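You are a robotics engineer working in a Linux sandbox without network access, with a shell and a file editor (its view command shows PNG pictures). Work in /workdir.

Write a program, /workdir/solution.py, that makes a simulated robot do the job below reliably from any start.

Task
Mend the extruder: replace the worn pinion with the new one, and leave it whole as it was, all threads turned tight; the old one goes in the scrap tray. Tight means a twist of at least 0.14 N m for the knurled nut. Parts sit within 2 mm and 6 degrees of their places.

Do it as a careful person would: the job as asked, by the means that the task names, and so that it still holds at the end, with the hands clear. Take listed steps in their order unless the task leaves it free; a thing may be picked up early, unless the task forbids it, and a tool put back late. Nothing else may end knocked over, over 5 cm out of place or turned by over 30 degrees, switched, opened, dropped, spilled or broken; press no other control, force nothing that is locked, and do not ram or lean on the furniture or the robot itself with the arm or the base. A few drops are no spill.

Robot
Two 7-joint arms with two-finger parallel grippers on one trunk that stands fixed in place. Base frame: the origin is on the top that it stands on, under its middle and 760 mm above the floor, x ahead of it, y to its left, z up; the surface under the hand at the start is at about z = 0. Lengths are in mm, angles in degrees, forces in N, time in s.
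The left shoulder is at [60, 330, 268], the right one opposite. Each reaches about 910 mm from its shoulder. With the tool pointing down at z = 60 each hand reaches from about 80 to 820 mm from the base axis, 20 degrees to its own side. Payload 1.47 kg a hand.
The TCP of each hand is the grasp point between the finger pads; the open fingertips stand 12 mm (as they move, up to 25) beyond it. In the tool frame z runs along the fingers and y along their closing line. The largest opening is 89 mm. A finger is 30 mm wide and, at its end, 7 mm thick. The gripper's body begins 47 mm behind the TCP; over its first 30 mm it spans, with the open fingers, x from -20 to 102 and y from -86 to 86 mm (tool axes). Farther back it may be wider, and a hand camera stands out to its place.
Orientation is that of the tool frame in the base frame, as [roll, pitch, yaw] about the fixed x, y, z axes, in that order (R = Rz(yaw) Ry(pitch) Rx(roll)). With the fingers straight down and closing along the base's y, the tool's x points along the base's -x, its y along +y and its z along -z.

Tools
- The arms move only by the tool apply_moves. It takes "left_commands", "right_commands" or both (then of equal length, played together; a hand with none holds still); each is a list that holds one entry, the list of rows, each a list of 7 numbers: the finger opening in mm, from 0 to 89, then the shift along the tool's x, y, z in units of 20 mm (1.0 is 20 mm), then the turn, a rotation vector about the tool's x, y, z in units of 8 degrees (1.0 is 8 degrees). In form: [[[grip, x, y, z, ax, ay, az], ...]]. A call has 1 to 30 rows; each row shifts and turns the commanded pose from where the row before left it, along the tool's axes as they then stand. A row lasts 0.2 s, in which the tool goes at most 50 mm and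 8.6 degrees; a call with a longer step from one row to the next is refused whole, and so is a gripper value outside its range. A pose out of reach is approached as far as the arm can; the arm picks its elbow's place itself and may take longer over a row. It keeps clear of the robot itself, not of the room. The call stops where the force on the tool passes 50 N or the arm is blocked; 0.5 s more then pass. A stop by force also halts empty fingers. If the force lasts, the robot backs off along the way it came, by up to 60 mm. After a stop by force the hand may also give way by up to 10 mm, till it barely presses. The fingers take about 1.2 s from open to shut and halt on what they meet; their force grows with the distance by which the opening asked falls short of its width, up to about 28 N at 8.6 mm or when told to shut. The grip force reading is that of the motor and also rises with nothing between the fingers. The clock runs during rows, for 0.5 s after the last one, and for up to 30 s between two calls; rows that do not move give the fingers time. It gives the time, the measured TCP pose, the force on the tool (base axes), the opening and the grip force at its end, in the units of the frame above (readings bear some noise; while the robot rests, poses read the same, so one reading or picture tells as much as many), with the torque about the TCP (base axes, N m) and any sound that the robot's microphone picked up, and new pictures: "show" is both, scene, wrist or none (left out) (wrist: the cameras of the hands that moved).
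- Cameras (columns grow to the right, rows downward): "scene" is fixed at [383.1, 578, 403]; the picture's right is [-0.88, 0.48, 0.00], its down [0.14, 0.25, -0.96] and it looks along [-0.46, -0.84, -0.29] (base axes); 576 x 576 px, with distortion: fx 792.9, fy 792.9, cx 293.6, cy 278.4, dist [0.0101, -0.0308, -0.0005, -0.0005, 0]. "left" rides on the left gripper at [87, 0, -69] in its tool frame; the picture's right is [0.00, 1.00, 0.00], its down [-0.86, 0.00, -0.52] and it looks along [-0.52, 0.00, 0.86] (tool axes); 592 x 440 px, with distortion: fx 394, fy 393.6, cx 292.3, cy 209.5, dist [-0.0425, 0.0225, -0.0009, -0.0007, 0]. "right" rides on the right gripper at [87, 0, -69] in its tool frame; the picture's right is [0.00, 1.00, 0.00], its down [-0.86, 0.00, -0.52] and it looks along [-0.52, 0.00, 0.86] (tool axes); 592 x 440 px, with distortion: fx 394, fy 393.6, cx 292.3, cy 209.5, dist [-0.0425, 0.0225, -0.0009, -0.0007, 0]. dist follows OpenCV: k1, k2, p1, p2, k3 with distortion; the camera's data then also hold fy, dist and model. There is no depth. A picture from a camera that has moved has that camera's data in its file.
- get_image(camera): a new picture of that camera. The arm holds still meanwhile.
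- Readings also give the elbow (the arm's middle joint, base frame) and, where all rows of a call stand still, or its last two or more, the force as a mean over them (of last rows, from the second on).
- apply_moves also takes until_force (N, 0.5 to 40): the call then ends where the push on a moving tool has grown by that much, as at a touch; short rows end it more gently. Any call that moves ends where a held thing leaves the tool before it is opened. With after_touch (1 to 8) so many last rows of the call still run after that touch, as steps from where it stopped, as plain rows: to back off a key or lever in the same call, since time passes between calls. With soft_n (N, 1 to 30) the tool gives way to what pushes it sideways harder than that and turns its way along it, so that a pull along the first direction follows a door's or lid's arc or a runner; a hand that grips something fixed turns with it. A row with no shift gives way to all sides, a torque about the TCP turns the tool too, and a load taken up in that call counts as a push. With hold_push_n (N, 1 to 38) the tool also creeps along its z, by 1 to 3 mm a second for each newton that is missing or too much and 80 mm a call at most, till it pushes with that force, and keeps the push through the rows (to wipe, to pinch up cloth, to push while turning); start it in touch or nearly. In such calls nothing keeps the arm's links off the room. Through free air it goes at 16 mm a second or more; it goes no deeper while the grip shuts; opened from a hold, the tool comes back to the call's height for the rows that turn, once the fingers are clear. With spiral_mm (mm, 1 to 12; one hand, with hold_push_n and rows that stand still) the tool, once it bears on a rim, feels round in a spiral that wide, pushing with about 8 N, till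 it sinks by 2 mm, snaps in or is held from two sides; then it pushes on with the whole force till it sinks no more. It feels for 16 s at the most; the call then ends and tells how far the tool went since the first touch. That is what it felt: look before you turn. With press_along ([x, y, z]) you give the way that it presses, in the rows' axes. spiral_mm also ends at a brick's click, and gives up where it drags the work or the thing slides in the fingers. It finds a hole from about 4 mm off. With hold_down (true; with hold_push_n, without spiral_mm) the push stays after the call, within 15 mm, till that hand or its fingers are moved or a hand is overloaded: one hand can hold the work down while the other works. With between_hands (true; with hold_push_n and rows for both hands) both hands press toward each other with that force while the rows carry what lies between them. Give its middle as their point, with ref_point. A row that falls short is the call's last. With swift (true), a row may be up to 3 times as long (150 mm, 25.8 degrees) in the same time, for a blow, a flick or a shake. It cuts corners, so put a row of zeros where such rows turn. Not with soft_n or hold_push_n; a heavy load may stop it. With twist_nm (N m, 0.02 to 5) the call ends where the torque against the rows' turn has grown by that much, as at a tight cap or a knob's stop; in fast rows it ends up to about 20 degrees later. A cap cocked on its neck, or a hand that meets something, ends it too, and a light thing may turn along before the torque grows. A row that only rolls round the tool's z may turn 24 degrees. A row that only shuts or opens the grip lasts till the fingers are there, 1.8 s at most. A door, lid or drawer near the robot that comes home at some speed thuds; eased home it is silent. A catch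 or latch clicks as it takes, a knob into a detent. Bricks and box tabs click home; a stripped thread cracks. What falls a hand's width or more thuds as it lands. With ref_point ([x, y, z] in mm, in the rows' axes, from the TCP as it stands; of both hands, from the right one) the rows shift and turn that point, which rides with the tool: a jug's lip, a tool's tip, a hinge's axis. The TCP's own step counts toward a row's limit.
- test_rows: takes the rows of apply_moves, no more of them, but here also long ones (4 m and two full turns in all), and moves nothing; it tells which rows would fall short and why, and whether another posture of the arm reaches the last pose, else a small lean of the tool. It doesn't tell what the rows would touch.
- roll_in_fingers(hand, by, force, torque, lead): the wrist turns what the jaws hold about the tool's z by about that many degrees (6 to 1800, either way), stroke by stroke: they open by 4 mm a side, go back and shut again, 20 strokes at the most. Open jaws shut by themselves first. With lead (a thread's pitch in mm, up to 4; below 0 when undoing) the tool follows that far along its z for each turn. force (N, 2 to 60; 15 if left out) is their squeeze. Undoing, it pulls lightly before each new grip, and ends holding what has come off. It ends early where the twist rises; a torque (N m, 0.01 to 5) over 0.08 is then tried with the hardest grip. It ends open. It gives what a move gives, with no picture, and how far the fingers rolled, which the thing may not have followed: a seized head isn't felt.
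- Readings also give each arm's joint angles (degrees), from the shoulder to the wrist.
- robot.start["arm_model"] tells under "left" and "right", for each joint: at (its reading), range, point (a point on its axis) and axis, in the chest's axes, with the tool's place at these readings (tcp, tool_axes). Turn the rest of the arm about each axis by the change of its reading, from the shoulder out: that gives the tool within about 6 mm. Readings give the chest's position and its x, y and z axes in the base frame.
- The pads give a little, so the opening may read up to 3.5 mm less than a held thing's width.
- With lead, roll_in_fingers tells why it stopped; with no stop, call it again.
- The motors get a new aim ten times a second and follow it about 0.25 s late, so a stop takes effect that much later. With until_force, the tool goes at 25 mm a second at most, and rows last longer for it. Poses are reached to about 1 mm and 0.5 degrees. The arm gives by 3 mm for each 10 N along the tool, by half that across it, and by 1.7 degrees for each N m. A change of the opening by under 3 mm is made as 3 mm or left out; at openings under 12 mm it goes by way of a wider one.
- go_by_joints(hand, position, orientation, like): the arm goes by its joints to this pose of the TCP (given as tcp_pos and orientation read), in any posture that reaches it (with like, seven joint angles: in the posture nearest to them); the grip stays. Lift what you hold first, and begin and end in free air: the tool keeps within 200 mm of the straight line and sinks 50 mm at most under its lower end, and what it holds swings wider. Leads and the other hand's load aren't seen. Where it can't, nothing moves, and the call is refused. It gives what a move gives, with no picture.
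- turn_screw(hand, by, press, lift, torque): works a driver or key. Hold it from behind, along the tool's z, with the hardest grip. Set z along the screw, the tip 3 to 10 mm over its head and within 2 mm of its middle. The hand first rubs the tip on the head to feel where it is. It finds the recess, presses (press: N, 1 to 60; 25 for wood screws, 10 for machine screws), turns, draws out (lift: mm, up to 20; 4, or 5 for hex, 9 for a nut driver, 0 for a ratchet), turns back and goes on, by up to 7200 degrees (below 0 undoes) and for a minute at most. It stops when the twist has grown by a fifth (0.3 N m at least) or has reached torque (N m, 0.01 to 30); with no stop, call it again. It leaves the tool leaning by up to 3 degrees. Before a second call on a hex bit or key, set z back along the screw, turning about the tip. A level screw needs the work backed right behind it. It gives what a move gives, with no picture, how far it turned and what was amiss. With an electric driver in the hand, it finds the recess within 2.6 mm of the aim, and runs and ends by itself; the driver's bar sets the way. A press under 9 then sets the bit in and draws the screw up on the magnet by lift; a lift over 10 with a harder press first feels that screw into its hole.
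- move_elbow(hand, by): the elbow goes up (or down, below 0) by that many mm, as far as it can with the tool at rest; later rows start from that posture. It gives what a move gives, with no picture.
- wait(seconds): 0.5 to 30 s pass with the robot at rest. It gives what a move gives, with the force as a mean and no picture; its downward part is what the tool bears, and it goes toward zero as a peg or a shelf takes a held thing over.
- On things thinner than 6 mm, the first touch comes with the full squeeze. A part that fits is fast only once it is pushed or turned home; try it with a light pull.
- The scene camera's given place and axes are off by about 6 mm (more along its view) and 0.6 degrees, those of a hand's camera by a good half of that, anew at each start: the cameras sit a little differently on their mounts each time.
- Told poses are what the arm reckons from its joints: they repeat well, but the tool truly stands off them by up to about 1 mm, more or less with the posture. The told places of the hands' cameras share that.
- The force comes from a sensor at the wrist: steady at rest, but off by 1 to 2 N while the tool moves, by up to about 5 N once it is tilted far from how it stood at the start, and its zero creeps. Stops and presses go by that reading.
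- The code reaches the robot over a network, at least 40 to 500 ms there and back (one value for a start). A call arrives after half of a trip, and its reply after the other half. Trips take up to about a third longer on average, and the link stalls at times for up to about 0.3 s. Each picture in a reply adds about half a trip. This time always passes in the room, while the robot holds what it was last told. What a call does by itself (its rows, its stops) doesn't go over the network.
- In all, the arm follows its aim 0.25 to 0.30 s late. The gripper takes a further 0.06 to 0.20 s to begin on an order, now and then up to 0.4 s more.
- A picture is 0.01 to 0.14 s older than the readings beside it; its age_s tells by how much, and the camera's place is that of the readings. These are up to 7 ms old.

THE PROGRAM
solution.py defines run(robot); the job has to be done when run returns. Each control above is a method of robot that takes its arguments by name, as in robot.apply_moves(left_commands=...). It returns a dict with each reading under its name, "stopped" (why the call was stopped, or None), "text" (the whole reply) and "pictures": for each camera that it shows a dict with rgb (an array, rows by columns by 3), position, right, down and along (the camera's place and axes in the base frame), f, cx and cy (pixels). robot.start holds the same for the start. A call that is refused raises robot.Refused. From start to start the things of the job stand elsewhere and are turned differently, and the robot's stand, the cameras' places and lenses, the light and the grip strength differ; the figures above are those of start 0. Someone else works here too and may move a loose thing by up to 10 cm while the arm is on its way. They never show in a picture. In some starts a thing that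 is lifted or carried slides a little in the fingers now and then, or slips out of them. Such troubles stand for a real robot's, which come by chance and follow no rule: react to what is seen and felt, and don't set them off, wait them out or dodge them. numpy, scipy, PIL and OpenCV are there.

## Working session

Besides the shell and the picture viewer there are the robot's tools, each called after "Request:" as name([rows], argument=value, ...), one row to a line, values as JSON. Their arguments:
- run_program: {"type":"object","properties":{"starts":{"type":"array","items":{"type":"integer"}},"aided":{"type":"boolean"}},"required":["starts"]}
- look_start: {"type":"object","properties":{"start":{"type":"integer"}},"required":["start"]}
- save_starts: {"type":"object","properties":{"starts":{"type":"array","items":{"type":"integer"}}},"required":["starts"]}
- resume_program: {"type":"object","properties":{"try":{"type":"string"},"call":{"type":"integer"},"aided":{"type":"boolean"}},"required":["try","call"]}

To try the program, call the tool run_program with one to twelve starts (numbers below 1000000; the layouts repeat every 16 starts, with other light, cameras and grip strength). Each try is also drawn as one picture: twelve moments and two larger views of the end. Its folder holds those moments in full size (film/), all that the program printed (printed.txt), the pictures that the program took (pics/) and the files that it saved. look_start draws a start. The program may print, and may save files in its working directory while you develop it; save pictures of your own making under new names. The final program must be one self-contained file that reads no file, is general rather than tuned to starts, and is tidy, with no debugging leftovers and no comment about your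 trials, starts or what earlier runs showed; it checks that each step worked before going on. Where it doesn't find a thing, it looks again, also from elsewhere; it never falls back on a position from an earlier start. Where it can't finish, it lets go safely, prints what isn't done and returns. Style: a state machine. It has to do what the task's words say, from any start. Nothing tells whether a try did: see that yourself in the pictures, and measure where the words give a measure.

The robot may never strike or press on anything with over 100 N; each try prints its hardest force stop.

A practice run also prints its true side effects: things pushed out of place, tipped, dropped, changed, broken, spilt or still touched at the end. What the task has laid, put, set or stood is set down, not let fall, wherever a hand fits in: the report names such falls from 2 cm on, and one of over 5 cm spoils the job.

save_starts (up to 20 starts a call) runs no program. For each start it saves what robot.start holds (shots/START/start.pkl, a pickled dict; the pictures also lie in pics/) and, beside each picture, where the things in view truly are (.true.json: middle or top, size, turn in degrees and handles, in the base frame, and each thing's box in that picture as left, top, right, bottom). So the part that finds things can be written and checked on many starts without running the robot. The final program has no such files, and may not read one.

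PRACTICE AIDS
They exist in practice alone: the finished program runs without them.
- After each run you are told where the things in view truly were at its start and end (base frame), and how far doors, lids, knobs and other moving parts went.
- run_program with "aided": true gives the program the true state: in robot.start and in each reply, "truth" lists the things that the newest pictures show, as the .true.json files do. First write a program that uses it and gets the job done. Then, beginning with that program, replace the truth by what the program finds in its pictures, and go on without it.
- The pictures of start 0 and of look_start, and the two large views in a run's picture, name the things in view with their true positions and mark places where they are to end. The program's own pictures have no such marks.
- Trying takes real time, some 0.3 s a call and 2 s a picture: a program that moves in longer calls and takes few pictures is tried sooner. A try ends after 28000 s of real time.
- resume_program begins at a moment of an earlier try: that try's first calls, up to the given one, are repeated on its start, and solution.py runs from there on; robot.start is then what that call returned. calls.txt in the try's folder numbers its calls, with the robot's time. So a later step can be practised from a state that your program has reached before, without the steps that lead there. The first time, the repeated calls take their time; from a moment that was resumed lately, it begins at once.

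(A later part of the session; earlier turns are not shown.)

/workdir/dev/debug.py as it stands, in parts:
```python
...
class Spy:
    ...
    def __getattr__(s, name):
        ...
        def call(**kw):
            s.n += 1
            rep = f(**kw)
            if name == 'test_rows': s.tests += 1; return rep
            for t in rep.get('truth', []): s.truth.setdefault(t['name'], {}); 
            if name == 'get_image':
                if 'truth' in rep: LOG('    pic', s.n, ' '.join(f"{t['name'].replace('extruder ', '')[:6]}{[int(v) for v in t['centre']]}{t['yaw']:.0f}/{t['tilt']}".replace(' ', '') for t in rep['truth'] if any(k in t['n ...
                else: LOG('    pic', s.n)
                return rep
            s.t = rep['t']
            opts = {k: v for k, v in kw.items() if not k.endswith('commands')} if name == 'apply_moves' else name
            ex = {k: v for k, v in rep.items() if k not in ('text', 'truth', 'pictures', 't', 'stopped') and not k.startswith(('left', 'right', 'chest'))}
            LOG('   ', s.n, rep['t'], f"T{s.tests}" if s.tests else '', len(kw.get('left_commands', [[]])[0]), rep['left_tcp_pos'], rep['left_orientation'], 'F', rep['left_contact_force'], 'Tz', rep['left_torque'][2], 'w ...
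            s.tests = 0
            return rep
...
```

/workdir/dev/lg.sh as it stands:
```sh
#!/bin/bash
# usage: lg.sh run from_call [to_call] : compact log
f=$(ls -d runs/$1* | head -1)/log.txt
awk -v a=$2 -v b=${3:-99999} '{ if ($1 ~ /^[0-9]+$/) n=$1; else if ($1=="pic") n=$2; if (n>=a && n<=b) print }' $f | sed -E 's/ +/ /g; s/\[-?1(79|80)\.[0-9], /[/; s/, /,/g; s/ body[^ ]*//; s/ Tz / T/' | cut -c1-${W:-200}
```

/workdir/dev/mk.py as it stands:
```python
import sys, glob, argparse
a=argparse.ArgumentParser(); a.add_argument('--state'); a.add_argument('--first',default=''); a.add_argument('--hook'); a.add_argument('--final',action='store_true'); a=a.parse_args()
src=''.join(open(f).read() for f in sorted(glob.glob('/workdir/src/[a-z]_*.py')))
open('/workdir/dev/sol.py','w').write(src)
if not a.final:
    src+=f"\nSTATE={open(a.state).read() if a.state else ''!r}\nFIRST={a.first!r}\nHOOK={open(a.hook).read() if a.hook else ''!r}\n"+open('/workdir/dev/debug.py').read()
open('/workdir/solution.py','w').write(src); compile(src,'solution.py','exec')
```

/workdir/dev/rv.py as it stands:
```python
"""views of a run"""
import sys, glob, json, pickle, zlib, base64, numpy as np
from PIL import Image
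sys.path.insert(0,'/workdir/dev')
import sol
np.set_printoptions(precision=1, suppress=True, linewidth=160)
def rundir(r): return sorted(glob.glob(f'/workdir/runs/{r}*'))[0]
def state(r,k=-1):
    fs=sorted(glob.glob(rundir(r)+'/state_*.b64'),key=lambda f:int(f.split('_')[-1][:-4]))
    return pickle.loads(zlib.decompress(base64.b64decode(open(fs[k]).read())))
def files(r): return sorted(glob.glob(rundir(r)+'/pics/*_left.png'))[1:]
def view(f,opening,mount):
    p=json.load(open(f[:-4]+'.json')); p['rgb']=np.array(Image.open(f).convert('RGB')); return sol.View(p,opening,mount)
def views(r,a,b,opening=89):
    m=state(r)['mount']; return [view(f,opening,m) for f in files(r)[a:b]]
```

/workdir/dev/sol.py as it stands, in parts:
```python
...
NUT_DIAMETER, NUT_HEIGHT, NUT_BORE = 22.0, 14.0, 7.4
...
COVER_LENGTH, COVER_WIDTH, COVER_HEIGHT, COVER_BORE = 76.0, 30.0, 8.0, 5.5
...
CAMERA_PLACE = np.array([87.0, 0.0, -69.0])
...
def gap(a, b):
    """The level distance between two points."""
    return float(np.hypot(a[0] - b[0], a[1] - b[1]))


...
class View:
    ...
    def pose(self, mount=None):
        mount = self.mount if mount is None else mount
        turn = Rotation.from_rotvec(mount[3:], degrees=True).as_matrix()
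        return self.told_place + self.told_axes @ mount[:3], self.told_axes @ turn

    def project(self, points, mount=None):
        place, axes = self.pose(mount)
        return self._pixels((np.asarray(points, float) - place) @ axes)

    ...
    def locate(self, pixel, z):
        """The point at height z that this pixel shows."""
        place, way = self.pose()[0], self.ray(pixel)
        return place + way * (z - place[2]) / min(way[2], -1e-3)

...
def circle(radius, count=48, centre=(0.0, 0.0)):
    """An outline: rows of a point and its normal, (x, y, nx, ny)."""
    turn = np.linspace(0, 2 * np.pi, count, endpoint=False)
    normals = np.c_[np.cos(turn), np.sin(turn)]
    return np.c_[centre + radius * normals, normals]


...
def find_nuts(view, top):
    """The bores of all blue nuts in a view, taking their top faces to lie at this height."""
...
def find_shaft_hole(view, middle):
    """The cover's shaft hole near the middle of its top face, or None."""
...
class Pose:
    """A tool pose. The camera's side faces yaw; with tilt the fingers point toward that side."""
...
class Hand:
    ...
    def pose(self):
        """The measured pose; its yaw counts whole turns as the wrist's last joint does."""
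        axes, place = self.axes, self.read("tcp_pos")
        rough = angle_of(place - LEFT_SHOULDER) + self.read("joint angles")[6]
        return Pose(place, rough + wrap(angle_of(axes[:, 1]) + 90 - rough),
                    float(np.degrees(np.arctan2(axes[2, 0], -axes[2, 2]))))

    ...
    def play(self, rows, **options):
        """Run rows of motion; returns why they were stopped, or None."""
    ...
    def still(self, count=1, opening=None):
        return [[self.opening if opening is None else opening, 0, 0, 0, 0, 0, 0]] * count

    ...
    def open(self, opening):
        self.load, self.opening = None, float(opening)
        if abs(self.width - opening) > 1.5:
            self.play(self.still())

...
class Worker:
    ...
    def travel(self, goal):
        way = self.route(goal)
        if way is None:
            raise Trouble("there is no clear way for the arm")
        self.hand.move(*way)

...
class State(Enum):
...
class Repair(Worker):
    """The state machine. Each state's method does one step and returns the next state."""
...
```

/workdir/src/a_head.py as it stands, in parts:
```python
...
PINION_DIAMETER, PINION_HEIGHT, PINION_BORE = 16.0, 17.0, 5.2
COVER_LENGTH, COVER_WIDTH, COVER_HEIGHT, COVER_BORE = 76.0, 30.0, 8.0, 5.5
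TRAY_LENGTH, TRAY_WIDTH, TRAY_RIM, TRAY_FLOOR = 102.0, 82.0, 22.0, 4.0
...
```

View /tmp/m.png

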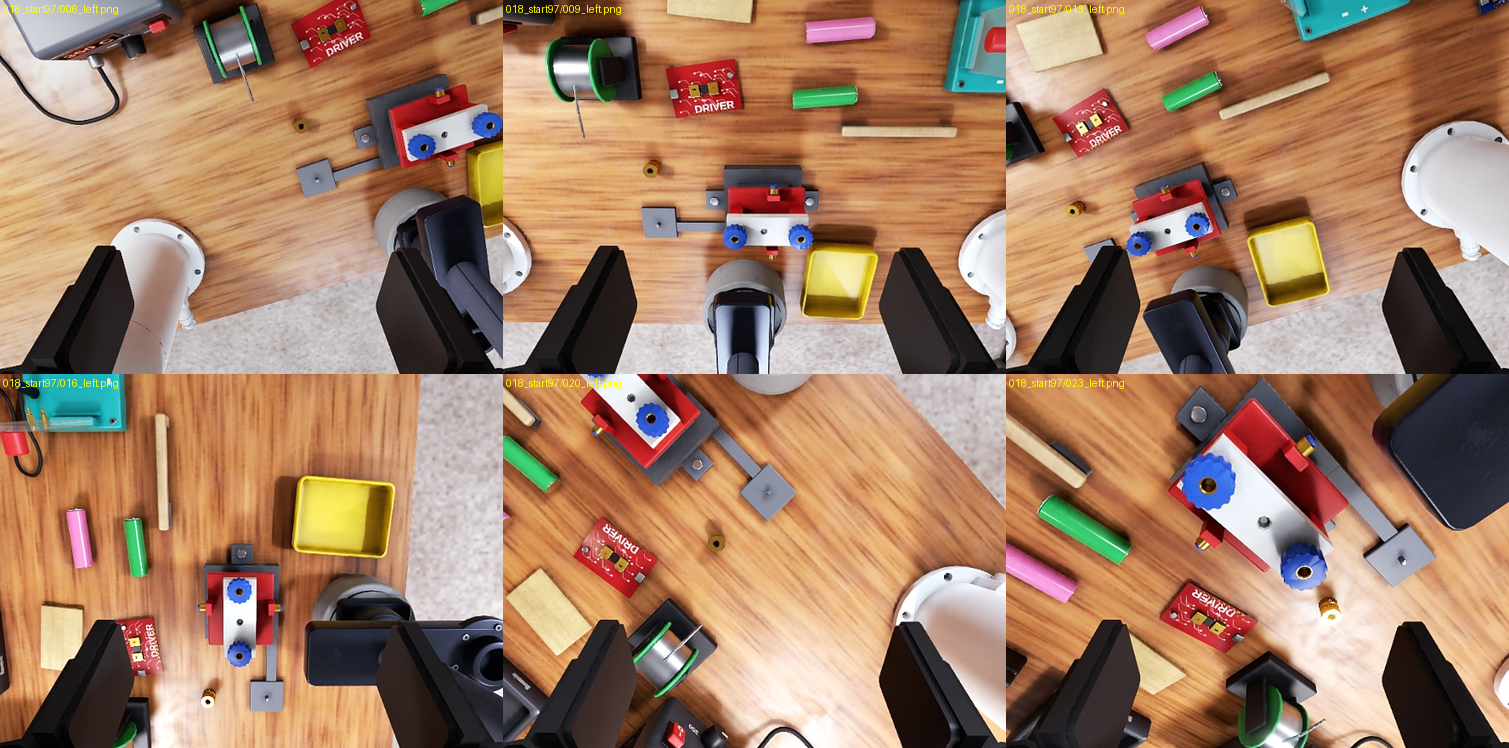

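```bash
cd /workdir; cat >> dev/rv.py <<'E'
import cv2
def mapimg(H,vmax=160,marks=(),k=2,label=''):
    im=cv2.applyColorMap(np.clip(H/vmax*255,0,255).astype(np.uint8),cv2.COLORMAP_TURBO); im[H<=0]=255
    im=cv2.resize(im[::-1],None,fx=k,fy=k,interpolation=cv2.INTER_NEAREST)
    P=lambda p:(int((p[0]+45)*k/2),int((290-p[1])*k/2))
    for x in range(0,400,100): cv2.putText(im,str(x),P((x,-285)),0,0.35,(0,0,0))
    for y in range(-200,300,100): cv2.putText(im,str(y),P((-45,y)),0,0.35,(0,0,0))
    for i,m in enumerate(marks): cv2.circle(im,P(m),3,(255,0,255),-1); cv2.putText(im,str(i),P(m+np.array([4,0,0])),0,0.35,(0,0,0))
    cv2.putText(im,label,(30,12),0,0.4,(255,255,255))
    return im
E
sed -i '/^import matplotlib/,$d' dev/t_map.py; cat >> dev/t_map.py <<'E'
cv2.imwrite('/tmp/m.png',np.hstack([mapimg(H),mapimg(ndimage.distance_transform_edt(base)*2,50)]))
E
python3 dev/t_map.py
```

```text
1.176293134689331
```

View /tmp/m.png

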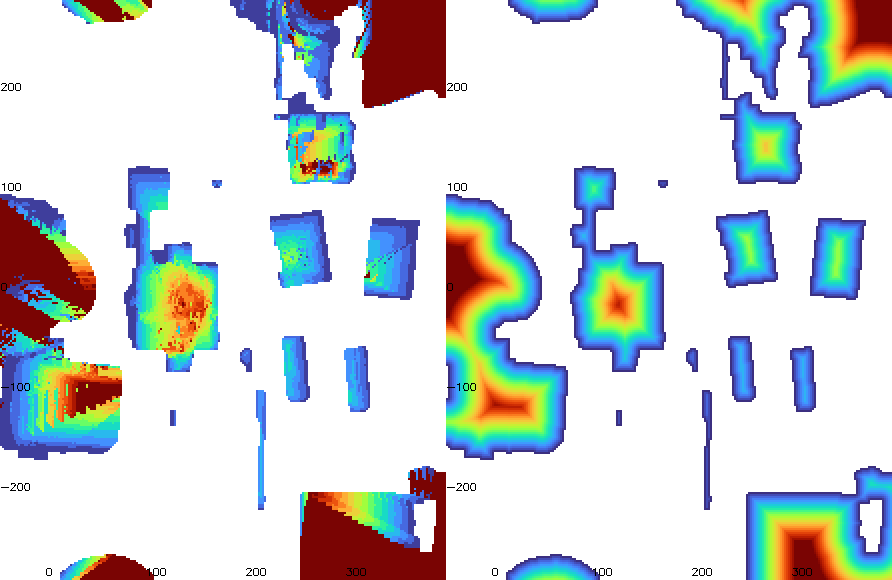

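```bash
cd /workdir; sed -i "s/if k not in ('text', 'truth', 'pictures', 't', 'stopped') and not k.startswith(('left', 'right', 'chest'))/if k not in ('text', 'truth', 'pictures', 't', 'stopped') and not k.startswith(('left', 'right', 'chest', 'stop'))/" dev/debug.py;  W=400 dev/lg.sh 019 60 135 | grep -v '^ pic' | sed -E "s/\{'stops so far[^}]*\}//" | cut -c1-140
```

```text
 61 370.2 T1 11 [170.2,102.0,93.1] [-0.1,-59.8] F [-0.3,0.0,0.3] T0.0 w 28.8 J7 20.1  
 62 371.3 2 [171.0,99.8,93.3] [-0.1,-59.9] F [-0.4,-0.1,0.4] T0.0 w 28.8 J7 20.0  
 sight <new pinion [171.2 100.4 0. ] 0.0 hold None> -> True
 64 372.9 3 [171.6,100.7,58.4] [0.3,-60.3] F [-0.2,0.0,0.1] T-0.01 w 28.8 J7 18.6  
 sight <new pinion [171.2 100.3 0. ] 0.0 hold None> -> True
 66 374.3 2 [171.3,99.9,51.4] [-0.2,-59.8] F [-0.3,-0.1,0.3] T0.0 w 28.8 J7 19.4  
 67 376.6 8 [170.8,100.6,32.5] [-0.3,-59.8] F [-0.2,0.0,0.3] T0.01 w 28.8 J7 18.0 {'until_force': 4.0}  
 68 377.9 1 [171.3,100.3,33.0] [0.0,-60.1] F [-0.5,-0.3,1.2] T0.0 w 16.0 J7 17.3  
 close_on <new pinion [171.2 100.3 0. ] 0.0 hold [-0. -0. 24.5]> P([171.2 100.3 33. ] -60 0) 28.00 -> True
 sight <new pinion [171.1 100.3 0. ] 0.0 hold [-0. -0. 24.5]> -> True
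 check_hold <new pinion [171.1 100.3 0. ] 0.0 hold [-0.1 -0. 24.5]> -> 0.09
 70 379.7 3 [170.9,100.7,45.0] [0.1,-60.1] F [-0.3,-0.1,-0.4] T0.0 w 16.0 J7 18.6  
 72 382.4 T1 9 [131.8,-18.7,130.4] [-0.2,-89.2] F [-0.2,0.1,0.2] T0.0 w 16.0 J7 -2.9  
 sight <new pinion [131.9 -18.2 97.4] -29.1 hold [-0.1 -0. 24.5]> -> True
 check_hold <new pinion [131.9 -18.2 97.4] -29.1 hold [-0.6 -0.1 24.5]> -> 0.46
 74 384.1 4 [132.0,-18.3,108.3] [0.0,-89.1] F [-0.1,0.0,-0.1] T0.01 w 16.0 J7 -4.1  
 75 385.3 2 [132.0,-19.9,108.3] [0.0,-89.1] F [-0.2,0.2,0.3] T0.01 w 16.0 J7 -4.2  
 76 386.4 2 [132.8,-19.1,108.2] [0.0,-89.6] F [-0.3,0.0,0.2] T0.0 w 16.0 J7 -4.8  
 77 391.8 24 [132.4,-19.6,83.0] [0.2,-89.4] F [-0.5,-0.5,0.9] T0.0 w 16.0 J7 -6.7 {'until_force': 3.0}  stopped in row 23 (left hand): the f
 slide_on <new pinion [132.5 -18.9 50. ] -29.1 hold [-0.6 -0.1 24.5]> [132.2 -18.5 50. ] 72.20 -89.24 -> True
 78 393.1 1 [131.6,-18.9,82.8] [0.2,-88.9] F [-0.1,0.1,0.1] T0.02 w 22.0 J7 -6.0  
 79 394.8 5 [132.2,-19.2,133.5] [0.1,-88.9] F [-0.3,0.0,0.0] T0.0 w 22.0 J7 -3.3  
 on_fit_pinion -> State.FIT_COVER
== on_fit_cover call 79 t 394.8
 80 396.1 1 [132.3,-19.3,133.4] [0.1,-88.9] F [-0.3,-0.1,0.0] T0.0 w 42.0 J7 -3.3  
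 choose [[0 P([ 272.8 -157.9 26.5] -180 0)] [45 P([ 269.1 -157.9 29.5] -180 15)] [0 P([ 272.8 -157.9 26.5] -0 0)]] 42.00 60 -> [P([ 272.8 -1
 82 400.2 T1 16 [272.5,-158.2,85.2] [0.1,-0.2] F [-0.3,-0.3,0.3] T0.0 w 42.0 J7 53.8  
 sight <cover [ 272.7 -158. 0. ] 179.8 hold [-1.4 -0.2 22.5]> -> True
 84 401.8 3 [273.3,-157.9,52.0] [-0.1,-0.2] F [-0.2,-0.1,0.0] T0.01 w 42.0 J7 52.3  
 sight <cover [ 272.8 -158.2 0. ] 179.8 hold [-1.4 -0.2 22.5]> -> True
 86 403.2 2 [271.8,-158.1,45.3] [-0.1,-0.2] F [0.0,-0.1,0.1] T0.01 w 42.0 J7 52.1  
 87 404.3 2 [273.3,-157.7,44.5] [0.2,-0.2] F [-0.3,0.1,0.3] T0.01 w 42.0 J7 51.3  
 88 406.6 8 [272.5,-158.6,26.0] [-0.2,-0.2] F [-0.2,0.0,0.3] T0.01 w 42.0 J7 50.3 {'until_force': 4.0}  
 89 408.1 1 [272.5,-158.6,26.2] [-0.2,-0.2] F [-0.2,-0.1,0.3] T0.01 w 30.0 J7 50.3  
 close_on <cover [ 272.8 -158.2 0. ] 179.8 hold [ 0.2 -0. 22.2]> P([ 272.8 -158.2 26.5] -0 0) 42.00 -> True
 sight <cover [ 272.8 -158.6 -0. ] 179.7 hold [ 0.2 -0. 22.2]> -> True
 check_hold <cover [ 272.8 -158.6 -0. ] 179.7 hold [ 0.2 0. 22.2]> -> 0.03
 91 409.7 3 [272.4,-158.7,38.5] [-0.2,-0.2] F [-0.1,0.0,-0.3] T0.0 w 30.0 J7 51.1  
 93 414.2 T1 18 [132.5,-21.3,123.5] [0.3,-89.2] F [-0.3,-0.1,-0.1] T0.01 w 30.0 J7 -4.2  
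 sight <cover [132.5 -21.1 97.3] 90.8 hold [ 0.2 0. 22.2]> -> True
 check_hold <cover [132.5 -21.1 97.3] 90.8 hold [-0.1 -0. 22.2]> -> 0.28
 95 415.8 3 [132.4,-22.9,112.9] [-0.3,-89.2] F [-0.1,0.0,-0.2] T0.0 w 30.0 J7 -4.7  
 96 416.9 2 [132.5,-21.4,113.2] [0.1,-89.2] F [-0.3,-0.1,-0.2] T-0.01 w 30.0 J7 -4.2  
 97 418.0 2 [132.3,-22.8,113.2] [-0.3,-89.2] F [-0.4,0.0,-0.1] T0.01 w 30.0 J7 -4.8  
 98 422.4 18 [132.1,-23.2,94.2] [0.0,-89.2] F [-0.4,0.5,1.0] T0.0 w 30.0 J7 -5.7 {'until_force': 3.0}  stopped in row 18 (left hand): the fo
 slide_on <cover [132.2 -23.1 68. ] 90.8 hold [-0.1 -0. 22.2]> [132.5 -21.9 68. ] 84.00 -89.24 -> True
 99 423.7 1 [132.1,-23.2,94.2] [0.0,-89.2] F [-0.4,-0.4,0.4] T0.0 w 41.6 J7 -5.7  
 100 425.4 5 [133.0,-22.5,144.2] [0.1,-89.2] F [-0.2,0.0,0.3] T0.0 w 41.6 J7 -3.9  
 sight <cover [132.4 -23.2 68. ] 90.8 hold [-0.1 -0. 22.2]> -> True
 see_cover_seated -> True
 on_fit_cover -> State.FIT_NUT
== on_fit_nut call 101 t 425.4
 102 427.1 1 [133.0,-22.5,143.9] [0.1,-89.2] F [-0.1,0.0,0.2] T0.0 w 31.6 J7 -3.9  
 choose [96] 32.00 60 -> [P([ 167.5 -113.6 27. ] -90 0) [P([133. -22.5 143.9] -89 -0) P([ 167.5 -113.6 125. ] -90 0) P([ 167.5 -113.6 87. ] 
 104 429.4 T1 7 [167.5,-113.7,87.5] [0.1,-90.2] F [-0.2,-0.2,0.3] T0.0 w 31.6 J7 -19.0  
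 sight <nut [ 167.3 -113.4 0. ] 79.8 hold [ 0.2 0.2 20. ]> -> True
 106 431.1 3 [166.7,-113.3,52.1] [-0.2,-89.6] F [-0.3,-0.1,0.1] T0.01 w 31.6 J7 -22.9  
 107 432.2 2 [166.6,-113.4,53.4] [0.2,-90.1] F [-0.5,0.1,0.2] T0.01 w 31.6 J7 -22.6  
 108 433.3 2 [168.0,-113.6,53.1] [0.2,-90.1] F [-0.1,-0.1,0.0] T0.01 w 31.6 J7 -22.8  
 sight <nut [ 167. -113.6 0. ] 79.8 hold [ 0.2 0.2 20. ]> -> True
 110 434.9 2 [166.5,-113.6,45.1] [-0.3,-90.2] F [-0.2,0.6,0.3] T0.0 w 31.6 J7 -23.5  
 111 437.4 8 [167.4,-113.3,26.7] [-0.1,-89.7] F [-0.3,-0.1,0.5] T-0.01 w 31.6 J7 -24.6 {'until_force': 4.0}  
 112 438.9 1 [167.4,-113.3,26.8] [-0.1,-89.7] F [-0.3,-0.2,0.3] T0.0 w 21.1 J7 -24.6  
 close_on <nut [ 167. -113.6 0. ] 79.8 hold [ 0.3 0. 19.8]> P([ 167. -113.6 27. ] -90 0) 32.00 -> True
 sight <nut [ 167.3 -114.5 0. ] 79.8 hold [ 0.3 0. 19.8]> -> True
 check_hold <nut [ 167.3 -114.5 0. ] 79.8 hold [ 1.2 0.2 19.8]> -> 0.90
 114 440.6 3 [167.5,-113.6,38.4] [0.0,-89.7] F [-0.3,0.0,0.1] T0.0 w 21.1 J7 -23.4  
 116 447.1 T1 28 [132.9,-53.9,125.2] [0.0,69.8] F [-0.3,-0.1,0.1] T0.0 w 21.1 J7 151.2  
 sight <nut [132.9 -54.3 98.4] 239.3 hold [ 1.2 0.2 19.8]> -> True
 check_hold <nut [132.9 -54.3 98.4] 239.3 hold [-0.4 0.2 19.8]> -> 1.57
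 slide_on <nut [132.9 -54.3 98.4] 239.3 hold [-0.4 0.2 19.8]> [132.8 -53.2 81. ] 84.00 70.00 -> False
 choose [144] 32.00 35 -> [P([ 169.4 -114. 26.8] -30 0) [P([132.9 -53.9 150. ] 70 -0) P([ 169.4 -114. 150. ] -30 0) P([ 169.4 -114. 61.8] -3
 119 452.5 T1 20 [169.6,-114.7,35.2] [0.0,-30.0] F [0.0,0.0,0.6] T-0.01 w 21.1 J7 35.8  
 120 455.0 11 [169.1,-114.5,25.5] [0.0,-30.0] F [0.1,-0.1,0.6] T0.01 w 21.1 J7 35.1 {'until_force': 3.0}  stopped in row 9 (left hand): the 
 121 456.1 1 [169.1,-114.5,25.4] [0.0,-30.0] F [-0.2,0.0,0.2] T-0.01 w 32.3 J7 35.1  
 122 457.8 5 [169.0,-114.0,85.7] [0.0,-30.0] F [-0.4,-0.2,0.4] T0.0 w 32.3 J7 40.5  
 lower <nut [ 168.7 -114.5 0. ] 139.5 hold [-0.4 0.2 19.8]> P([ 169.4 -114. 26.8] -30 0) [P([132.9 -53.9 150. ] 70 -0) P([ 169.4 -114. 150. 
 sight <nut [ 169.2 -114.7 0. ] 139.5 hold [-0.4 0.2 19.8]> -> True
 choose [96] 32.00 60 -> [P([ 169.2 -114.7 27. ] -30 0) [P([ 169. -114. 85.7] -30 0) P([ 169.2 -114.7 87. ] -30 0) P([ 169.2 -114.7 87. ] -3
 125 459.9 T1 4 [169.9,-114.7,86.2] [0.1,-30.0] F [-0.3,-0.2,0.0] T0.0 w 32.3 J7 39.9  
 sight <nut [ 169.4 -114.6 0. ] 139.5 hold [-0.4 0.2 19.8]> -> True
 127 461.6 3 [169.3,-114.8,53.7] [0.0,-30.0] F [-0.4,-0.1,0.3] T0.01 w 32.3 J7 38.0  
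 sight <nut [ 169.7 -114.3 0. ] 139.5 hold [-0.4 0.2 19.8]> -> True
 129 463.1 2 [170.1,-114.4,44.6] [0.0,-30.0] F [-0.2,-0.1,0.0] T0.01 w 32.3 J7 37.2  
 130 465.4 8 [170.0,-114.4,27.5] [0.0,-30.0] F [-0.3,-0.1,0.4] T0.0 w 32.3 J7 35.9 {'until_force': 4.0}  
 131 466.7 1 [170.0,-114.3,27.2] [0.0,-30.0] F [0.0,0.0,0.4] T0.0 w 21.1 J7 35.9  
 close_on <nut [ 169.7 -114.3 0. ] 139.5 hold [-0.2 0. 20.2]> P([ 169.7 -114.3 27. ] -30 0) 32.00 -> True
 sight <nut [ 170.5 -114.4 0. ] 139.5 hold [-0.2 0. 20.2]> -> True
 check_hold <nut [ 170.5 -114.4 0. ] 139.5 hold [ 0.4 -0.1 20.2]> -> 0.65
 133 468.4 3 [169.5,-114.5,39.5] [0.1,-30.0] F [-0.2,0.2,0.0] T0.0 w 21.1 J7 36.3  
 135 473.3 T1 20 [133.2,-53.1,124.7] [0.0,70.1] F [-0.4,0.1,-0.2] T0.01 w 21.1 J7 152.3  
```

```bash
cd /workdir; W=400 dev/lg.sh 019 135 273 | grep -v '^ pic' | sed -E "s/\{'stops so far[^}]*\}//" | cut -c1-120 | awk 'NR<16 || (NR>34 && NR<62) || NR>122'; grep -m1 -o "the force on the tool changed.*" runs/019_start97/log.txt | head -1; ls runs/019_start97/pics/*.png | wc -l; grep -c pic runs/019_start97/log.txt
```

```text
 135 473.3 T1 20 [133.2,-53.1,124.7] [0.0,70.1] F [-0.4,0.1,-0.2] T0.01 w 21.1 J7 152.3  
 sight <nut [133.2 -53.1 97.5] 239.6 hold [ 0.4 -0.1 20.2]> -> True
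 check_hold <nut [133.2 -53.1 97.5] 239.6 hold [ 0. -0.1 20.2]> -> 0.42
 137 475.0 3 [132.2,-52.9,114.3] [-0.1,69.9] F [0.0,0.0,0.1] T0.01 w 21.1 J7 151.8  
 138 476.1 2 [132.6,-53.9,114.5] [0.1,69.9] F [-0.1,0.3,0.1] T-0.01 w 21.1 J7 151.1  
 139 477.2 2 [133.2,-53.2,114.6] [0.1,69.9] F [0.0,0.1,0.2] T0.0 w 21.1 J7 151.1  
 140 478.9 8 [132.7,-52.6,108.8] [-0.2,69.8] F [-1.3,2.1,-2.6] T-0.01 w 21.1 J7 150.6 {'until_force': 3.0}  stopped in r
 slide_on <nut [132.6 -52.5 81. ] 239.6 hold [ 0. -0.1 20.2]> [132.8 -53.2 81. ] 84.00 70.00 -> True
 141 480.2 1 [133.4,-53.0,110.2] [0.1,69.8] F [-0.3,-0.2,0.0] T0.0 w 31.6 J7 150.6  
 142 481.6 3 [132.8,-52.9,140.2] [-0.1,70.1] F [-0.2,0.0,0.0] T-0.01 w 31.6 J7 152.9  
 144 483.3 T1 4 [132.7,-52.7,148.0] [0.2,70.2] F [-0.1,0.0,0.3] T0.0 w 31.6 J7 152.7  
 sight <nut [132.4 -53.3 81. ] 239.6 hold [ 0. -0.1 20.2]> -> True
 146 485.0 3 [132.7,-53.0,124.2] [-0.2,69.6] F [-0.1,0.0,0.4] T0.0 w 31.6 J7 151.2  
 147 487.1 7 [132.4,-53.5,107.9] [-0.1,70.1] F [-0.1,-0.1,0.2] T0.0 w 31.6 J7 151.0 {'until_force': 4.0}  
 148 488.6 1 [132.3,-53.4,108.0] [-0.1,70.1] F [-0.6,0.1,0.5] T0.01 w 21.1 J7 151.0  
 167 535.6 10 [132.5,-53.2,104.9] [0.1,70.2] F [-0.5,-0.2,0.3] T-0.01 w 32.3 J7 147.3  
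 168 536.7 2 [132.3,-53.3,105.7] [0.1,70.1] F [-0.4,0.0,0.1] T0.0 w 32.3 J7 147.2  
 169 538.2 1 [132.0,-53.0,105.5] [0.1,70.2] F [-1.4,0.8,0.4] T0.02 w 21.1 J7 147.1  
 170 540.8 9 [132.2,-53.1,105.2] [0.0,-110.3] F [-0.2,-1.1,2.6] T0.01 w 21.1 J7 -32.8 {'twist_nm': 0.08}  
 171 544.1 11 [131.9,-53.0,104.7] [0.1,70.2] F [-0.3,0.0,0.4] T0.01 w 31.6 J7 146.8  
 172 545.2 2 [131.9,-52.9,104.7] [0.1,70.1] F [-0.2,0.2,0.3] T0.01 w 31.6 J7 146.7  
 173 546.7 1 [132.3,-53.6,104.9] [0.0,70.0] F [-1.6,-0.8,1.0] T0.0 w 21.1 J7 146.6  
 174 549.6 9 [132.5,-52.8,104.4] [0.1,-109.9] F [-0.6,0.7,0.5] T0.01 w 21.1 J7 -32.5 {'twist_nm': 0.08}  
 175 552.7 10 [132.7,-53.2,104.3] [-0.1,69.9] F [0.0,-0.1,0.2] T0.0 w 31.6 J7 146.0  
 176 554.2 1 [132.7,-52.9,104.1] [-0.1,69.9] F [-1.0,0.3,0.1] T0.0 w 21.1 J7 145.9  
 177 557.1 9 [132.0,-53.4,103.7] [-0.1,-110.0] F [-0.6,0.0,0.3] T0.0 w 21.1 J7 -32.9 {'twist_nm': 0.08}  
 178 560.2 10 [132.7,-53.3,103.9] [-0.1,70.0] F [0.0,-0.2,-0.1] T0.0 w 32.3 J7 145.9  
 179 561.5 1 [132.2,-53.1,103.6] [-0.2,69.9] F [-0.8,-0.1,0.0] T0.02 w 21.1 J7 146.0  
 180 565.5 16 [131.8,-53.2,103.3] [0.2,-109.9] F [-0.7,0.4,0.3] T0.0 w 21.1 J7 -32.6 {'twist_nm': 0.08}  
 181 569.0 10 [132.3,-52.9,103.2] [-0.2,69.9] F [0.1,0.1,-0.1] T0.01 w 32.3 J7 145.9  
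 182 570.1 2 [132.3,-53.0,103.2] [-0.2,69.8] F [-0.1,0.3,-0.2] T0.01 w 32.3 J7 145.8  
 183 571.4 1 [132.1,-53.4,104.0] [0.0,69.7] F [-2.3,-0.3,2.1] T0.02 w 21.1 J7 145.9  
 184 576.5 16 [132.4,-52.9,103.5] [-0.1,-110.0] F [-1.4,1.2,3.7] T0.03 w 21.1 J7 -33.6 {'twist_nm': 0.08}  
 185 580.2 11 [132.5,-53.1,102.7] [0.1,69.8] F [-0.1,0.1,0.4] T0.0 w 31.6 J7 145.6  
 186 581.3 2 [131.9,-53.9,103.8] [-0.1,70.3] F [0.0,0.0,0.2] T0.0 w 31.6 J7 146.0  
 187 582.6 1 [131.9,-53.9,103.7] [-0.1,70.3] F [0.1,0.0,0.3] T0.0 w 21.1 J7 146.0  
 188 587.1 16 [132.4,-52.7,103.3] [0.2,-106.4] F [1.8,0.6,0.3] T-0.1 w 21.1 J7 -29.6 {'twist_nm': 0.08}  stopped in row 
 189 588.6 4 [131.4,-52.5,103.2] [0.1,-113.9] F [-0.2,0.5,0.3] T0.1 w 21.1 J7 -37.0  
 190 590.1 4 [131.6,-52.6,103.2] [0.2,-120.6] F [-0.7,0.1,0.5] T0.18 w 21.1 J7 -43.8  
 191 592.4 7 [132.3,-52.5,103.1] [0.3,-20.3] F [0.0,0.1,0.4] T0.01 w 31.6 J7 55.3  
 192 593.6 2 [132.2,-52.6,103.1] [0.0,-20.4] F [-0.2,-0.1,0.1] T0.01 w 31.6 J7 56.1  
 193 595.1 1 [131.5,-53.4,103.2] [0.0,-19.9] F [0.2,0.4,0.4] T0.0 w 22.0 J7 56.8  
 248 693.2 1 [132.8,7.1,104.9] [0.1,70.1] F [-0.4,0.3,0.3] T0.0 w 21.1 J7 127.6  
 249 697.0 9 [132.3,7.3,104.2] [0.0,-109.8] F [-1.5,1.8,1.6] T0.01 w 21.1 J7 -39.3 {'twist_nm': 0.08}  
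 250 700.2 10 [133.4,7.3,104.1] [0.1,70.1] F [0.3,0.1,0.6] T0.01 w 32.3 J7 128.3  
 251 701.3 2 [132.3,6.6,104.9] [0.1,70.0] F [0.4,-0.2,0.2] T0.0 w 32.3 J7 128.3  
 252 702.8 1 [132.1,6.5,104.9] [-0.3,69.9] F [-0.6,-0.1,0.5] T-0.01 w 21.1 J7 128.9  
 253 706.1 9 [132.4,7.5,104.4] [0.1,-110.2] F [1.0,2.0,3.9] T0.03 w 21.1 J7 -39.3 {'twist_nm': 0.08}  
 254 709.7 11 [132.2,7.0,104.1] [-0.4,70.1] F [0.4,0.0,0.3] T0.0 w 31.6 J7 128.4  
 255 711.2 1 [132.0,7.1,103.2] [-0.3,70.0] F [0.0,0.1,0.3] T0.0 w 21.1 J7 128.2  
 256 715.5 16 [132.2,7.4,102.8] [-0.1,-110.1] F [0.8,0.6,0.3] T0.0 w 21.1 J7 -39.4 {'twist_nm': 0.08}  
 257 718.6 11 [131.9,7.1,103.2] [-0.3,70.3] F [0.1,-0.3,0.5] T0.01 w 32.3 J7 129.1  
 258 719.7 2 [132.6,6.6,103.8] [0.3,69.7] F [-0.1,-0.2,0.3] T0.0 w 32.3 J7 127.9  
 259 721.2 1 [132.3,6.7,103.7] [0.3,69.7] F [-1.3,0.6,0.5] T-0.01 w 21.1 J7 127.9  
 260 727.2 16 [133.0,7.6,103.6] [-0.1,-110.3] F [-2.5,1.6,2.1] T0.01 w 21.1 J7 -40.1 {'twist_nm': 0.08}  
 261 730.5 11 [132.9,6.9,103.0] [0.1,70.2] F [0.2,-0.4,0.3] T0.01 w 31.6 J7 128.7  
 262 731.6 2 [132.3,7.7,103.9] [0.1,70.1] F [0.3,-0.1,0.3] T0.0 w 31.6 J7 128.4  
 263 733.1 1 [132.3,7.6,103.8] [0.1,70.1] F [0.6,-0.1,0.1] T0.0 w 21.1 J7 128.4  
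 264 738.3 16 [131.7,6.6,103.3] [0.1,-101.8] F [-1.5,-0.7,1.0] T-0.09 w 21.1 J7 -31.5 {'twist_nm': 0.08}  stopped in row
 265 739.8 4 [132.1,6.7,103.2] [0.1,-109.8] F [0.0,-0.4,0.2] T0.08 w 21.1 J7 -39.0  
 266 741.3 4 [132.1,6.7,103.2] [0.1,-117.4] F [-0.2,0.4,1.0] T0.1 w 21.1 J7 -46.3  
 267 742.8 4 [132.1,6.8,103.2] [0.1,-125.5] F [0.0,-0.6,0.1] T0.28 w 21.1 J7 -54.0  
 tighten <nut [132.6 7.1 81. ] 240.7 hold [ 0. 0. 19.1]> 0.01 -> 0.27
 268 744.1 1 [132.1,6.9,103.2] [0.1,-125.6] F [0.0,0.1,0.2] T0.0 w 31.6 J7 -54.1  
 269 745.6 4 [132.3,6.7,148.4] [0.1,-125.5] F [0.3,-0.1,-0.1] T0.0 w 31.6 J7 -54.9  
 sight <cover [131.7 -22.4 68. ] 89.5 hold [-0.1 -0. 22.2]> -> True
 see_cover_seated -> True
 on_fit_nut -> State.CHECK
== on_check call 270 t 745.6
 271 747.7 1 [132.3,6.7,148.1] [0.1,-125.6] F [0.3,0.0,0.0] T0.0 w 88.3 J7 -54.9  
 273 752.6 T1 20 [216.0,-9.8,267.6] [-10.0,-0.1] F [0.1,-0.2,-0.1] T0.0 w 88.3 J7 56.8  
 on_check -> State.DONE
mount [-2.1 -2.3 -1.2 0. -0.2 -0.3] end 752.6
the force on the tool changed by as much as was asked; the commanded pose now lies on the row's line, as far along as the tool got"} stopped in row 5 (left hand): the force on the tool changed by as much as was asked; the commanded pose now lies on the row's line, as far along as the tool got
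35
39
```

```bash
cd /workdir; W=400 dev/lg.sh 019 194 203 | grep -v '^ pic' | sed -E "s/\{'stops so far[^}]*\}//" | cut -c1-120; grep "pic" runs/019_start97/log.txt | awk '{print $2}' | tr '\n' ' '; ls runs/019_start97/pics/*.png | xargs -n1 basename | tr '\n' ' '
```

```text
 194 596.6 4 [131.4,-53.1,103.2] [0.0,-27.9] F [-0.7,0.7,1.0] T0.14 w 21.1 J7 48.7  
 tighten <nut [132.4 -53.3 81. ] 239.6 hold [ 0.1 0. 20. ]> -0.01 -> 0.19
 195 597.9 1 [131.4,-53.1,103.1] [0.0,-28.2] F [0.0,-0.1,0.2] T0.0 w 31.6 J7 48.4  
 196 599.4 4 [130.9,-52.9,148.3] [-0.2,-28.2] F [0.1,-0.2,0.2] T0.01 w 31.6 J7 44.5  
 sight <cover [132.4 -23. 68. ] 88.9 hold [-0.1 -0. 22.2]> -> True
 see_cover_seated -> True
 on_fit_nut -> State.FIT_NUT
== on_fit_nut call 197 t 599.4
 choose [96] 32.00 60 -> [P([206.1 -21.8 27. ] -30 0) [P([130.9 -52.9 148.3] -28 0) P([206.1 -21.8 125. ] -30 0) P([206.
 199 602.0 T1 7 [206.7,-22.0,87.0] [0.2,-30.0] F [0.0,0.0,0.2] T0.01 w 31.6 J7 35.3  
 sight <nut [206.4 -21.5 0. ] 140.4 hold [-0.8 0.1 20.3]> -> True
 201 603.7 3 [205.5,-21.5,52.7] [0.2,-30.0] F [0.1,0.1,0.5] T0.0 w 31.6 J7 39.9  
 202 604.8 2 [206.9,-21.3,53.0] [-0.4,-30.0] F [0.0,0.0,0.3] T0.0 w 31.6 J7 40.0  
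 sight <nut [206.9 -21.7 0. ] 140.4 hold [-0.8 0.1 20.3]> -> True
4 10 15 18 26 40 53 58 63 65 69 <new 73 83 85 90 <cover 94 101 105 109 113 <nut 117 123 126 128 132 <nut 136 145 197 200 203 207 <nut 211 218 270 193_left.png 198_left.png 204_left.png 210_left.png 213_left.png 221_left.png 236_left.png 250_left.png 256_left.png 261_left.png 263_left.png 268_left.png 272_left.png 283_left.png 285_left.png 290_left.png 294_left.png 302_left.png 306_left.png 310_left.png 314_left.png 319_left.png 325_left.png 328_left.png 330_left.png 334_left.png 339_left.png 348_left.png 404_left.png 407_left.png 410_left.png 414_left.png 418_left.png 426_left.png 481_left.png 
```

```bash
cd /workdir; cat > dev/t_hold.py <<'E'
import sys; sys.path.insert(0,'/workdir/dev')
from rv import *; from sol import *
m=state('019')['mount']; out=[]
for n,w,top in ((310,21,14),(314,21,112.4),(330,21,14),(334,21,111.5),(213,30,76),(290,30,8)):
    v=view(f'runs/019_start97/pics/{n}_left.png',w,m); im=v.rgb.astype(np.uint8).copy()
    K=4; c=v.project(v.told_place+v.told_axes@np.array([0,1,0])*0+ (v.told_axes@np.array([[0,1,0],[-0.856,0,-0.517],[-0.517,0,0.856]])@(np.array([0,0,15])-CAMERA_PLACE)))
    x0,y0=int(c[0])-55,int(c[1])-50; crop=cv2.resize(im[y0:y0+100,x0:x0+110],None,fx=K,fy=K,interpolation=cv2.INTER_CUBIC)
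    P=v.locate(c,top)
    if w==21: f=min(find_nuts(v,top),key=lambda b:gap(b,P)); rs=(NUT_BORE/2,)
    else: f=find_shaft_hole(v,P); rs=(COVER_BORE/2,)
    print(n,f,v.project(f))
    for r in rs:
        for p in v.project(f+np.pad(circle(r,24)[:,:2],((0,0),(0,1)))): cv2.circle(crop,(int((p[0]-x0+.5)*K),int((p[1]-y0+.5)*K)),1,(0,255,0),-1)
    out.append(crop)
Image.fromarray(np.vstack([np.hstack(out[:3]),np.hstack(out[3:])])).save('/tmp/m.png')
E
python3 dev/t_hold.py
```

```text
310 [ 167.  -113.6   14. ] [302.  265.7]Traceback (most recent call last):
  File "/workdir/dev/t_hold.py", line 9, in <module>
    if w==21: f=min(find_nuts(v,top),key=lambda b:gap(b,P)); rs=(NUT_BORE/2,)
                ~~~^^^^^^^^^^^^^^^^^^^^^^^^^^^^^^^^^^^^^^^^
ValueError: min() iterable argument is empty
```

View /tmp/m.png

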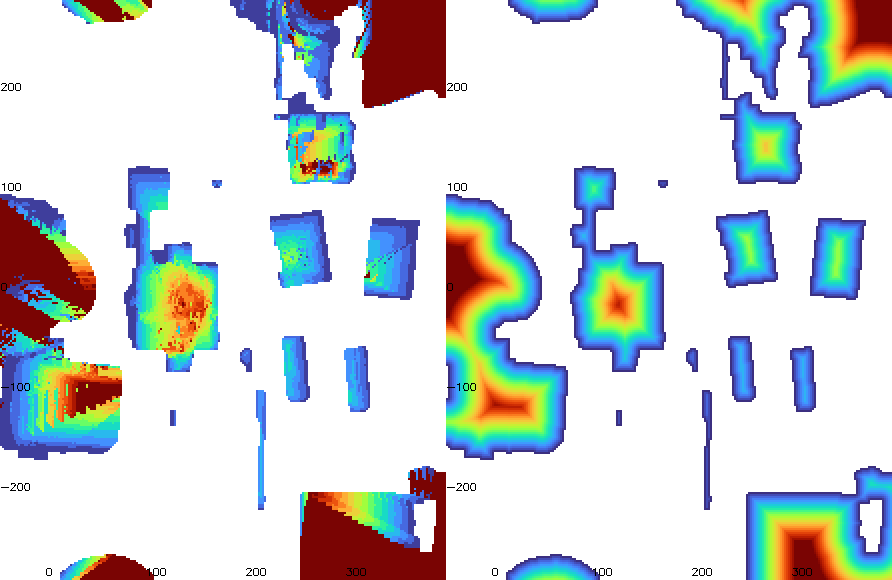

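```bash
cd /workdir; sed -i 's/((310,21,14),(314,21,112.4),(330,21,14),(334,21,111.5),(213,30,76),(290,30,8))/((314,21,14),(319,21,112.4),(334,21,14),(339,21,111.5),(221,30,76),(290,30,8))/' dev/t_hold.py; rm /tmp/m.png; python3 dev/t_hold.py
```

```text
314 [ 167.3 -114.5   14. ] [300.  321.2]
319 [132.9 -54.3 112.4] [300.4 325.2]
334 [ 170.5 -114.4   14. ] [300.6 321. ]
339 [133.2 -53.1 111.5] [300.5 321.7]
221 [132.1 -18.5  76. ] [299.  319.2]
290 [ 269.7 -158.7    8. ] [299.9 317.6]
```

View /tmp/m.png

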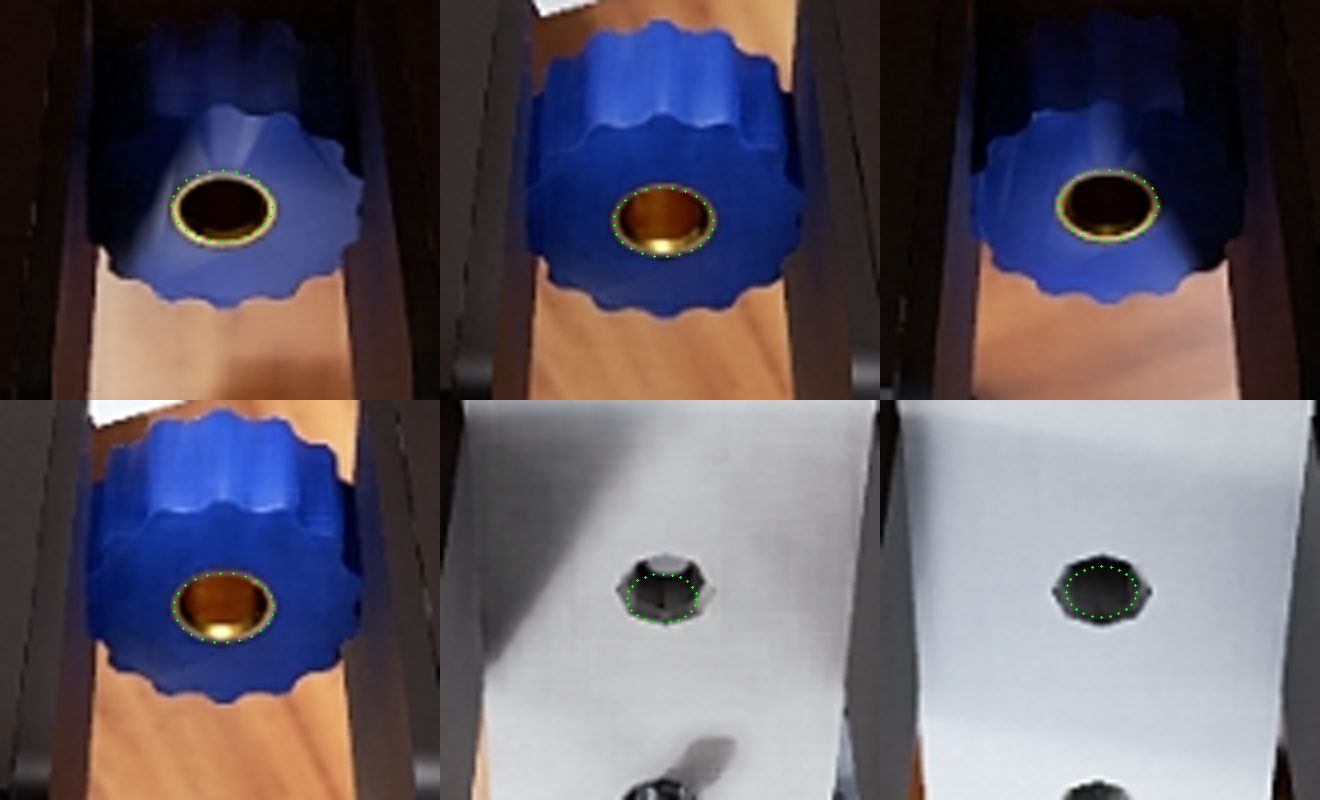

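```bash
cd /workdir; sed -i 's/COVER_BORE = 76.0, 30.0, 8.0, 5.5/COVER_BORE = 76.0, 30.0, 8.0, 7.0/' src/a_head.py; wc -l runs/019_start97/calls.txt; ls runs/019_start97/*.b64 | xargs -n1 basename | tr '\n' ' '; cat > /tmp/h1.py <<'E'
def on_exp(self):
    h=self.hand; h.open(22)
    self.travel(Pose(np.array([132,-20,135.]),-90))
    r=h.robot.get_image(camera='left'); print([k for k in r.keys()])
    rng=np.random.default_rng(0); cmd=h.pose.place.copy(); A=h.axes
    for mode in ('plain','guard','still4'):
        E=[]
        for i in range(14):
            d=rng.normal(size=3)*(1 if i%2 else 5); 
            if cmd[2]+d[2]<125: d[2]=abs(d[2])
            cmd+=d; row=[[22,*(d@A/20),0,0,0]]
            if mode=='guard': h.play(row,until_force=5)
            else: h.play(row+h.still(4 if mode=='still4' else 1))
            E.append(h.pose.place-cmd)
        print(mode,' '.join(str(e) for e in E))
    return State.DONE
Repair.on_fit_pinion=on_exp
E
python3 dev/mk.py --state runs/019_start97/state_58.b64 --hook /tmp/h1.py
```

```text
433 runs/019_start97/calls.txt
state_0.b64 state_101.b64 state_12.b64 state_15.b64 state_197.b64 state_270.b64 state_30.b64 state_40.b64 state_58.b64 state_79.b64 
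```

Request:
resume_program(try="runs/019_start97", call=218)

```text
start 97: the program ran to its end; ended at 424 s after 46 calls; force stops 2, the hardest at 221 N; side effects: none; picture: runs/020_start97/film.png
truly, at the start (base frame, mm): idler roller middle [132.0, -36.0, 58.0], turned -90.0 degrees; pinion middle [171.0, 100.0, 9.0], turned -36.0 degrees; extruder cover middle [132.0, -23.0, 72.0], turned -90.0 degrees; knurled nut middle [132.0, 7.0, 83.0], turned -90.0 degrees; knurled nut middle [132.0, -53.0, 83.0], turned -90.0 degrees; worn pinion middle [132.0, -20.0, 59.0], turned -90.0 degrees; scrap top [24.0, -114.0, 4.0], turned -94.0 degrees; test cradle clamp middle [300.0, -193.0, 87.0], turned to 105.0 degrees (shut 0.0, open 105.0); small monitor power switch middle [565.0, 145.0, 109.0], turned to -12.0 degrees (shut -12.0, open 12.0); soldering station power switch middle [310.0, 196.0, 59.0], turned to -12.0 degrees (shut -12.0, open 12.0); soldering station middle [374.0, 240.0, 45.0], turned -90.0 degrees; bench power supply volts dial middle [394.0, -238.0, 62.0], turned to 0.0 degrees (shut 0.0, open 270.0); solder reel middle [262.0, 140.0, 36.0], turned -90.0 degrees; bench power supply power switch middle [398.0, -300.0, 64.0], turned to -12.0 degrees (shut -12.0, open 12.0); soldering station heat dial middle [306.0, 234.0, 28.0], turned to 0.0 degrees (shut 0.0, open 180.0); plywood tag middle [345.0, 30.0, 3.0], turned -96.0 degrees
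truly, at the end (base frame, mm): idler roller middle [132.0, -36.0, 58.0], turned -90.0 degrees; pinion middle [171.0, 100.0, 9.0], turned -36.0 degrees; extruder cover middle [340.0, -178.0, 10.0], turned 21.0 degrees; knurled nut middle [207.0, -22.0, 7.0], turned 46.0 degrees; knurled nut middle [168.0, -114.0, 7.0], turned -14.0 degrees; worn pinion middle [132.0, -20.0, 59.0], turned -90.0 degrees; scrap top [24.0, -114.0, 4.0], turned -94.0 degrees; extruder body middle [132.0, -23.0, 45.0], turned -90.0 degrees; driver board middle [255.0, 40.0, 4.0], turned -82.0 degrees; lithium cell middle [248.0, -81.0, 9.0], turned -85.0 degrees; scrap tray middle [24.0, -114.0, 11.0], turned -94.0 degrees; flux brush middle [215.0, -160.0, 10.0], turned -90.0 degrees; solder reel middle [262.0, 140.0, 36.0], turned -90.0 degrees; lithium cell middle [311.0, -91.0, 9.0], turned -85.0 degrees; plywood tag middle [345.0, 30.0, 3.0], turned -96.0 degrees; soldering station power switch middle [310.0, 196.0, 59.0], turned to -12.0 degrees (shut -12.0, open 12.0)
truly, parts that move: test cradle clamp turns from 0 (shut) to 105 (open) degrees: 105 at the start, 100.4 to 105 on the way, 105 at the end; small monitor power switch turns from -12 (shut) to 12 (open) degrees: -12 at the start, -12 to -12 on the way, -12 at the end; soldering station power switch turns from -12 (shut) to 12 (open) degrees: -12 at the start, -12 to -12 on the way, -12 at the end; bench power supply volts dial turns from 0 (shut) to 270 (open) degrees: 0 at the start, 0 to 0 on the way, 0 at the end; bench power supply power switch turns from -12 (shut) to 12 (open) degrees: -12 at the start, -12 to -12 on the way, -12 at the end; soldering station heat dial turns from 0 (shut) to 180 (open) degrees: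 0 at the start, 0 to 0 on the way, 0 at the end
['stopped', 'text', 'taken', 'pictures']
plain [ 0.3 -0.4 -0.1] [ 0.2  0.2 -0.6] [ 0.  -0.1 -0.1] [ 0.3 -0.1  0. ] [-0.7 -0.1 -0.1] [-0.3 -0.5  0.3] [-0.1 -0.4 -0.1] [0.1 0.2 0.6] [-0.2 -0.3 -0.3] [-0.1 -0.5  0.5] [ 0.2 -0.2  0.1] [-0.3 -0.4 -0.1] [0.4 0.1 0.3] [ 0.2 -0.4 -0.3]
guard [ 0.3 -0.5  0.2] [ 0.6 -0.6  0.7] [ 0.2 -0.1 -0.2] [-0.3 -0.3  0.3] [-0.1 -0.5  0.3] [-0.1 -0.1  0. ] [-0.6 -0.8  0.1] [ 0.  -0.9  0.2] [ 0.  -0.4 -0.2] [ 0.1 -0.5  0.3] [-0.3 -0.5  0.1] [ 0.4 -0.5  0.5] [ 0.3 -1.1  0.2] [ 0.2 -0.2  0.5]
still4 [ 0.1 -0.5 -0.1] [-0.5 -0.2  0.4] [ 0.2 -0.8  0.3] [ 0.4 -0.6  0.2] [ 0.3 -0.3  0.3] [ 0.5 -0.9  0.2] [-0.  -0.6  0.6] [ 0.5 -0.8 -0.3] [ 0.7 -0.4  0.2] [ 0.6 -0.2 -0. ] [-0.4 -0.6 -0.1] [-0.4 -0.7 -0.1] [-0.2 -1.  -0.4] [-0.2 -1.   0.5]
```

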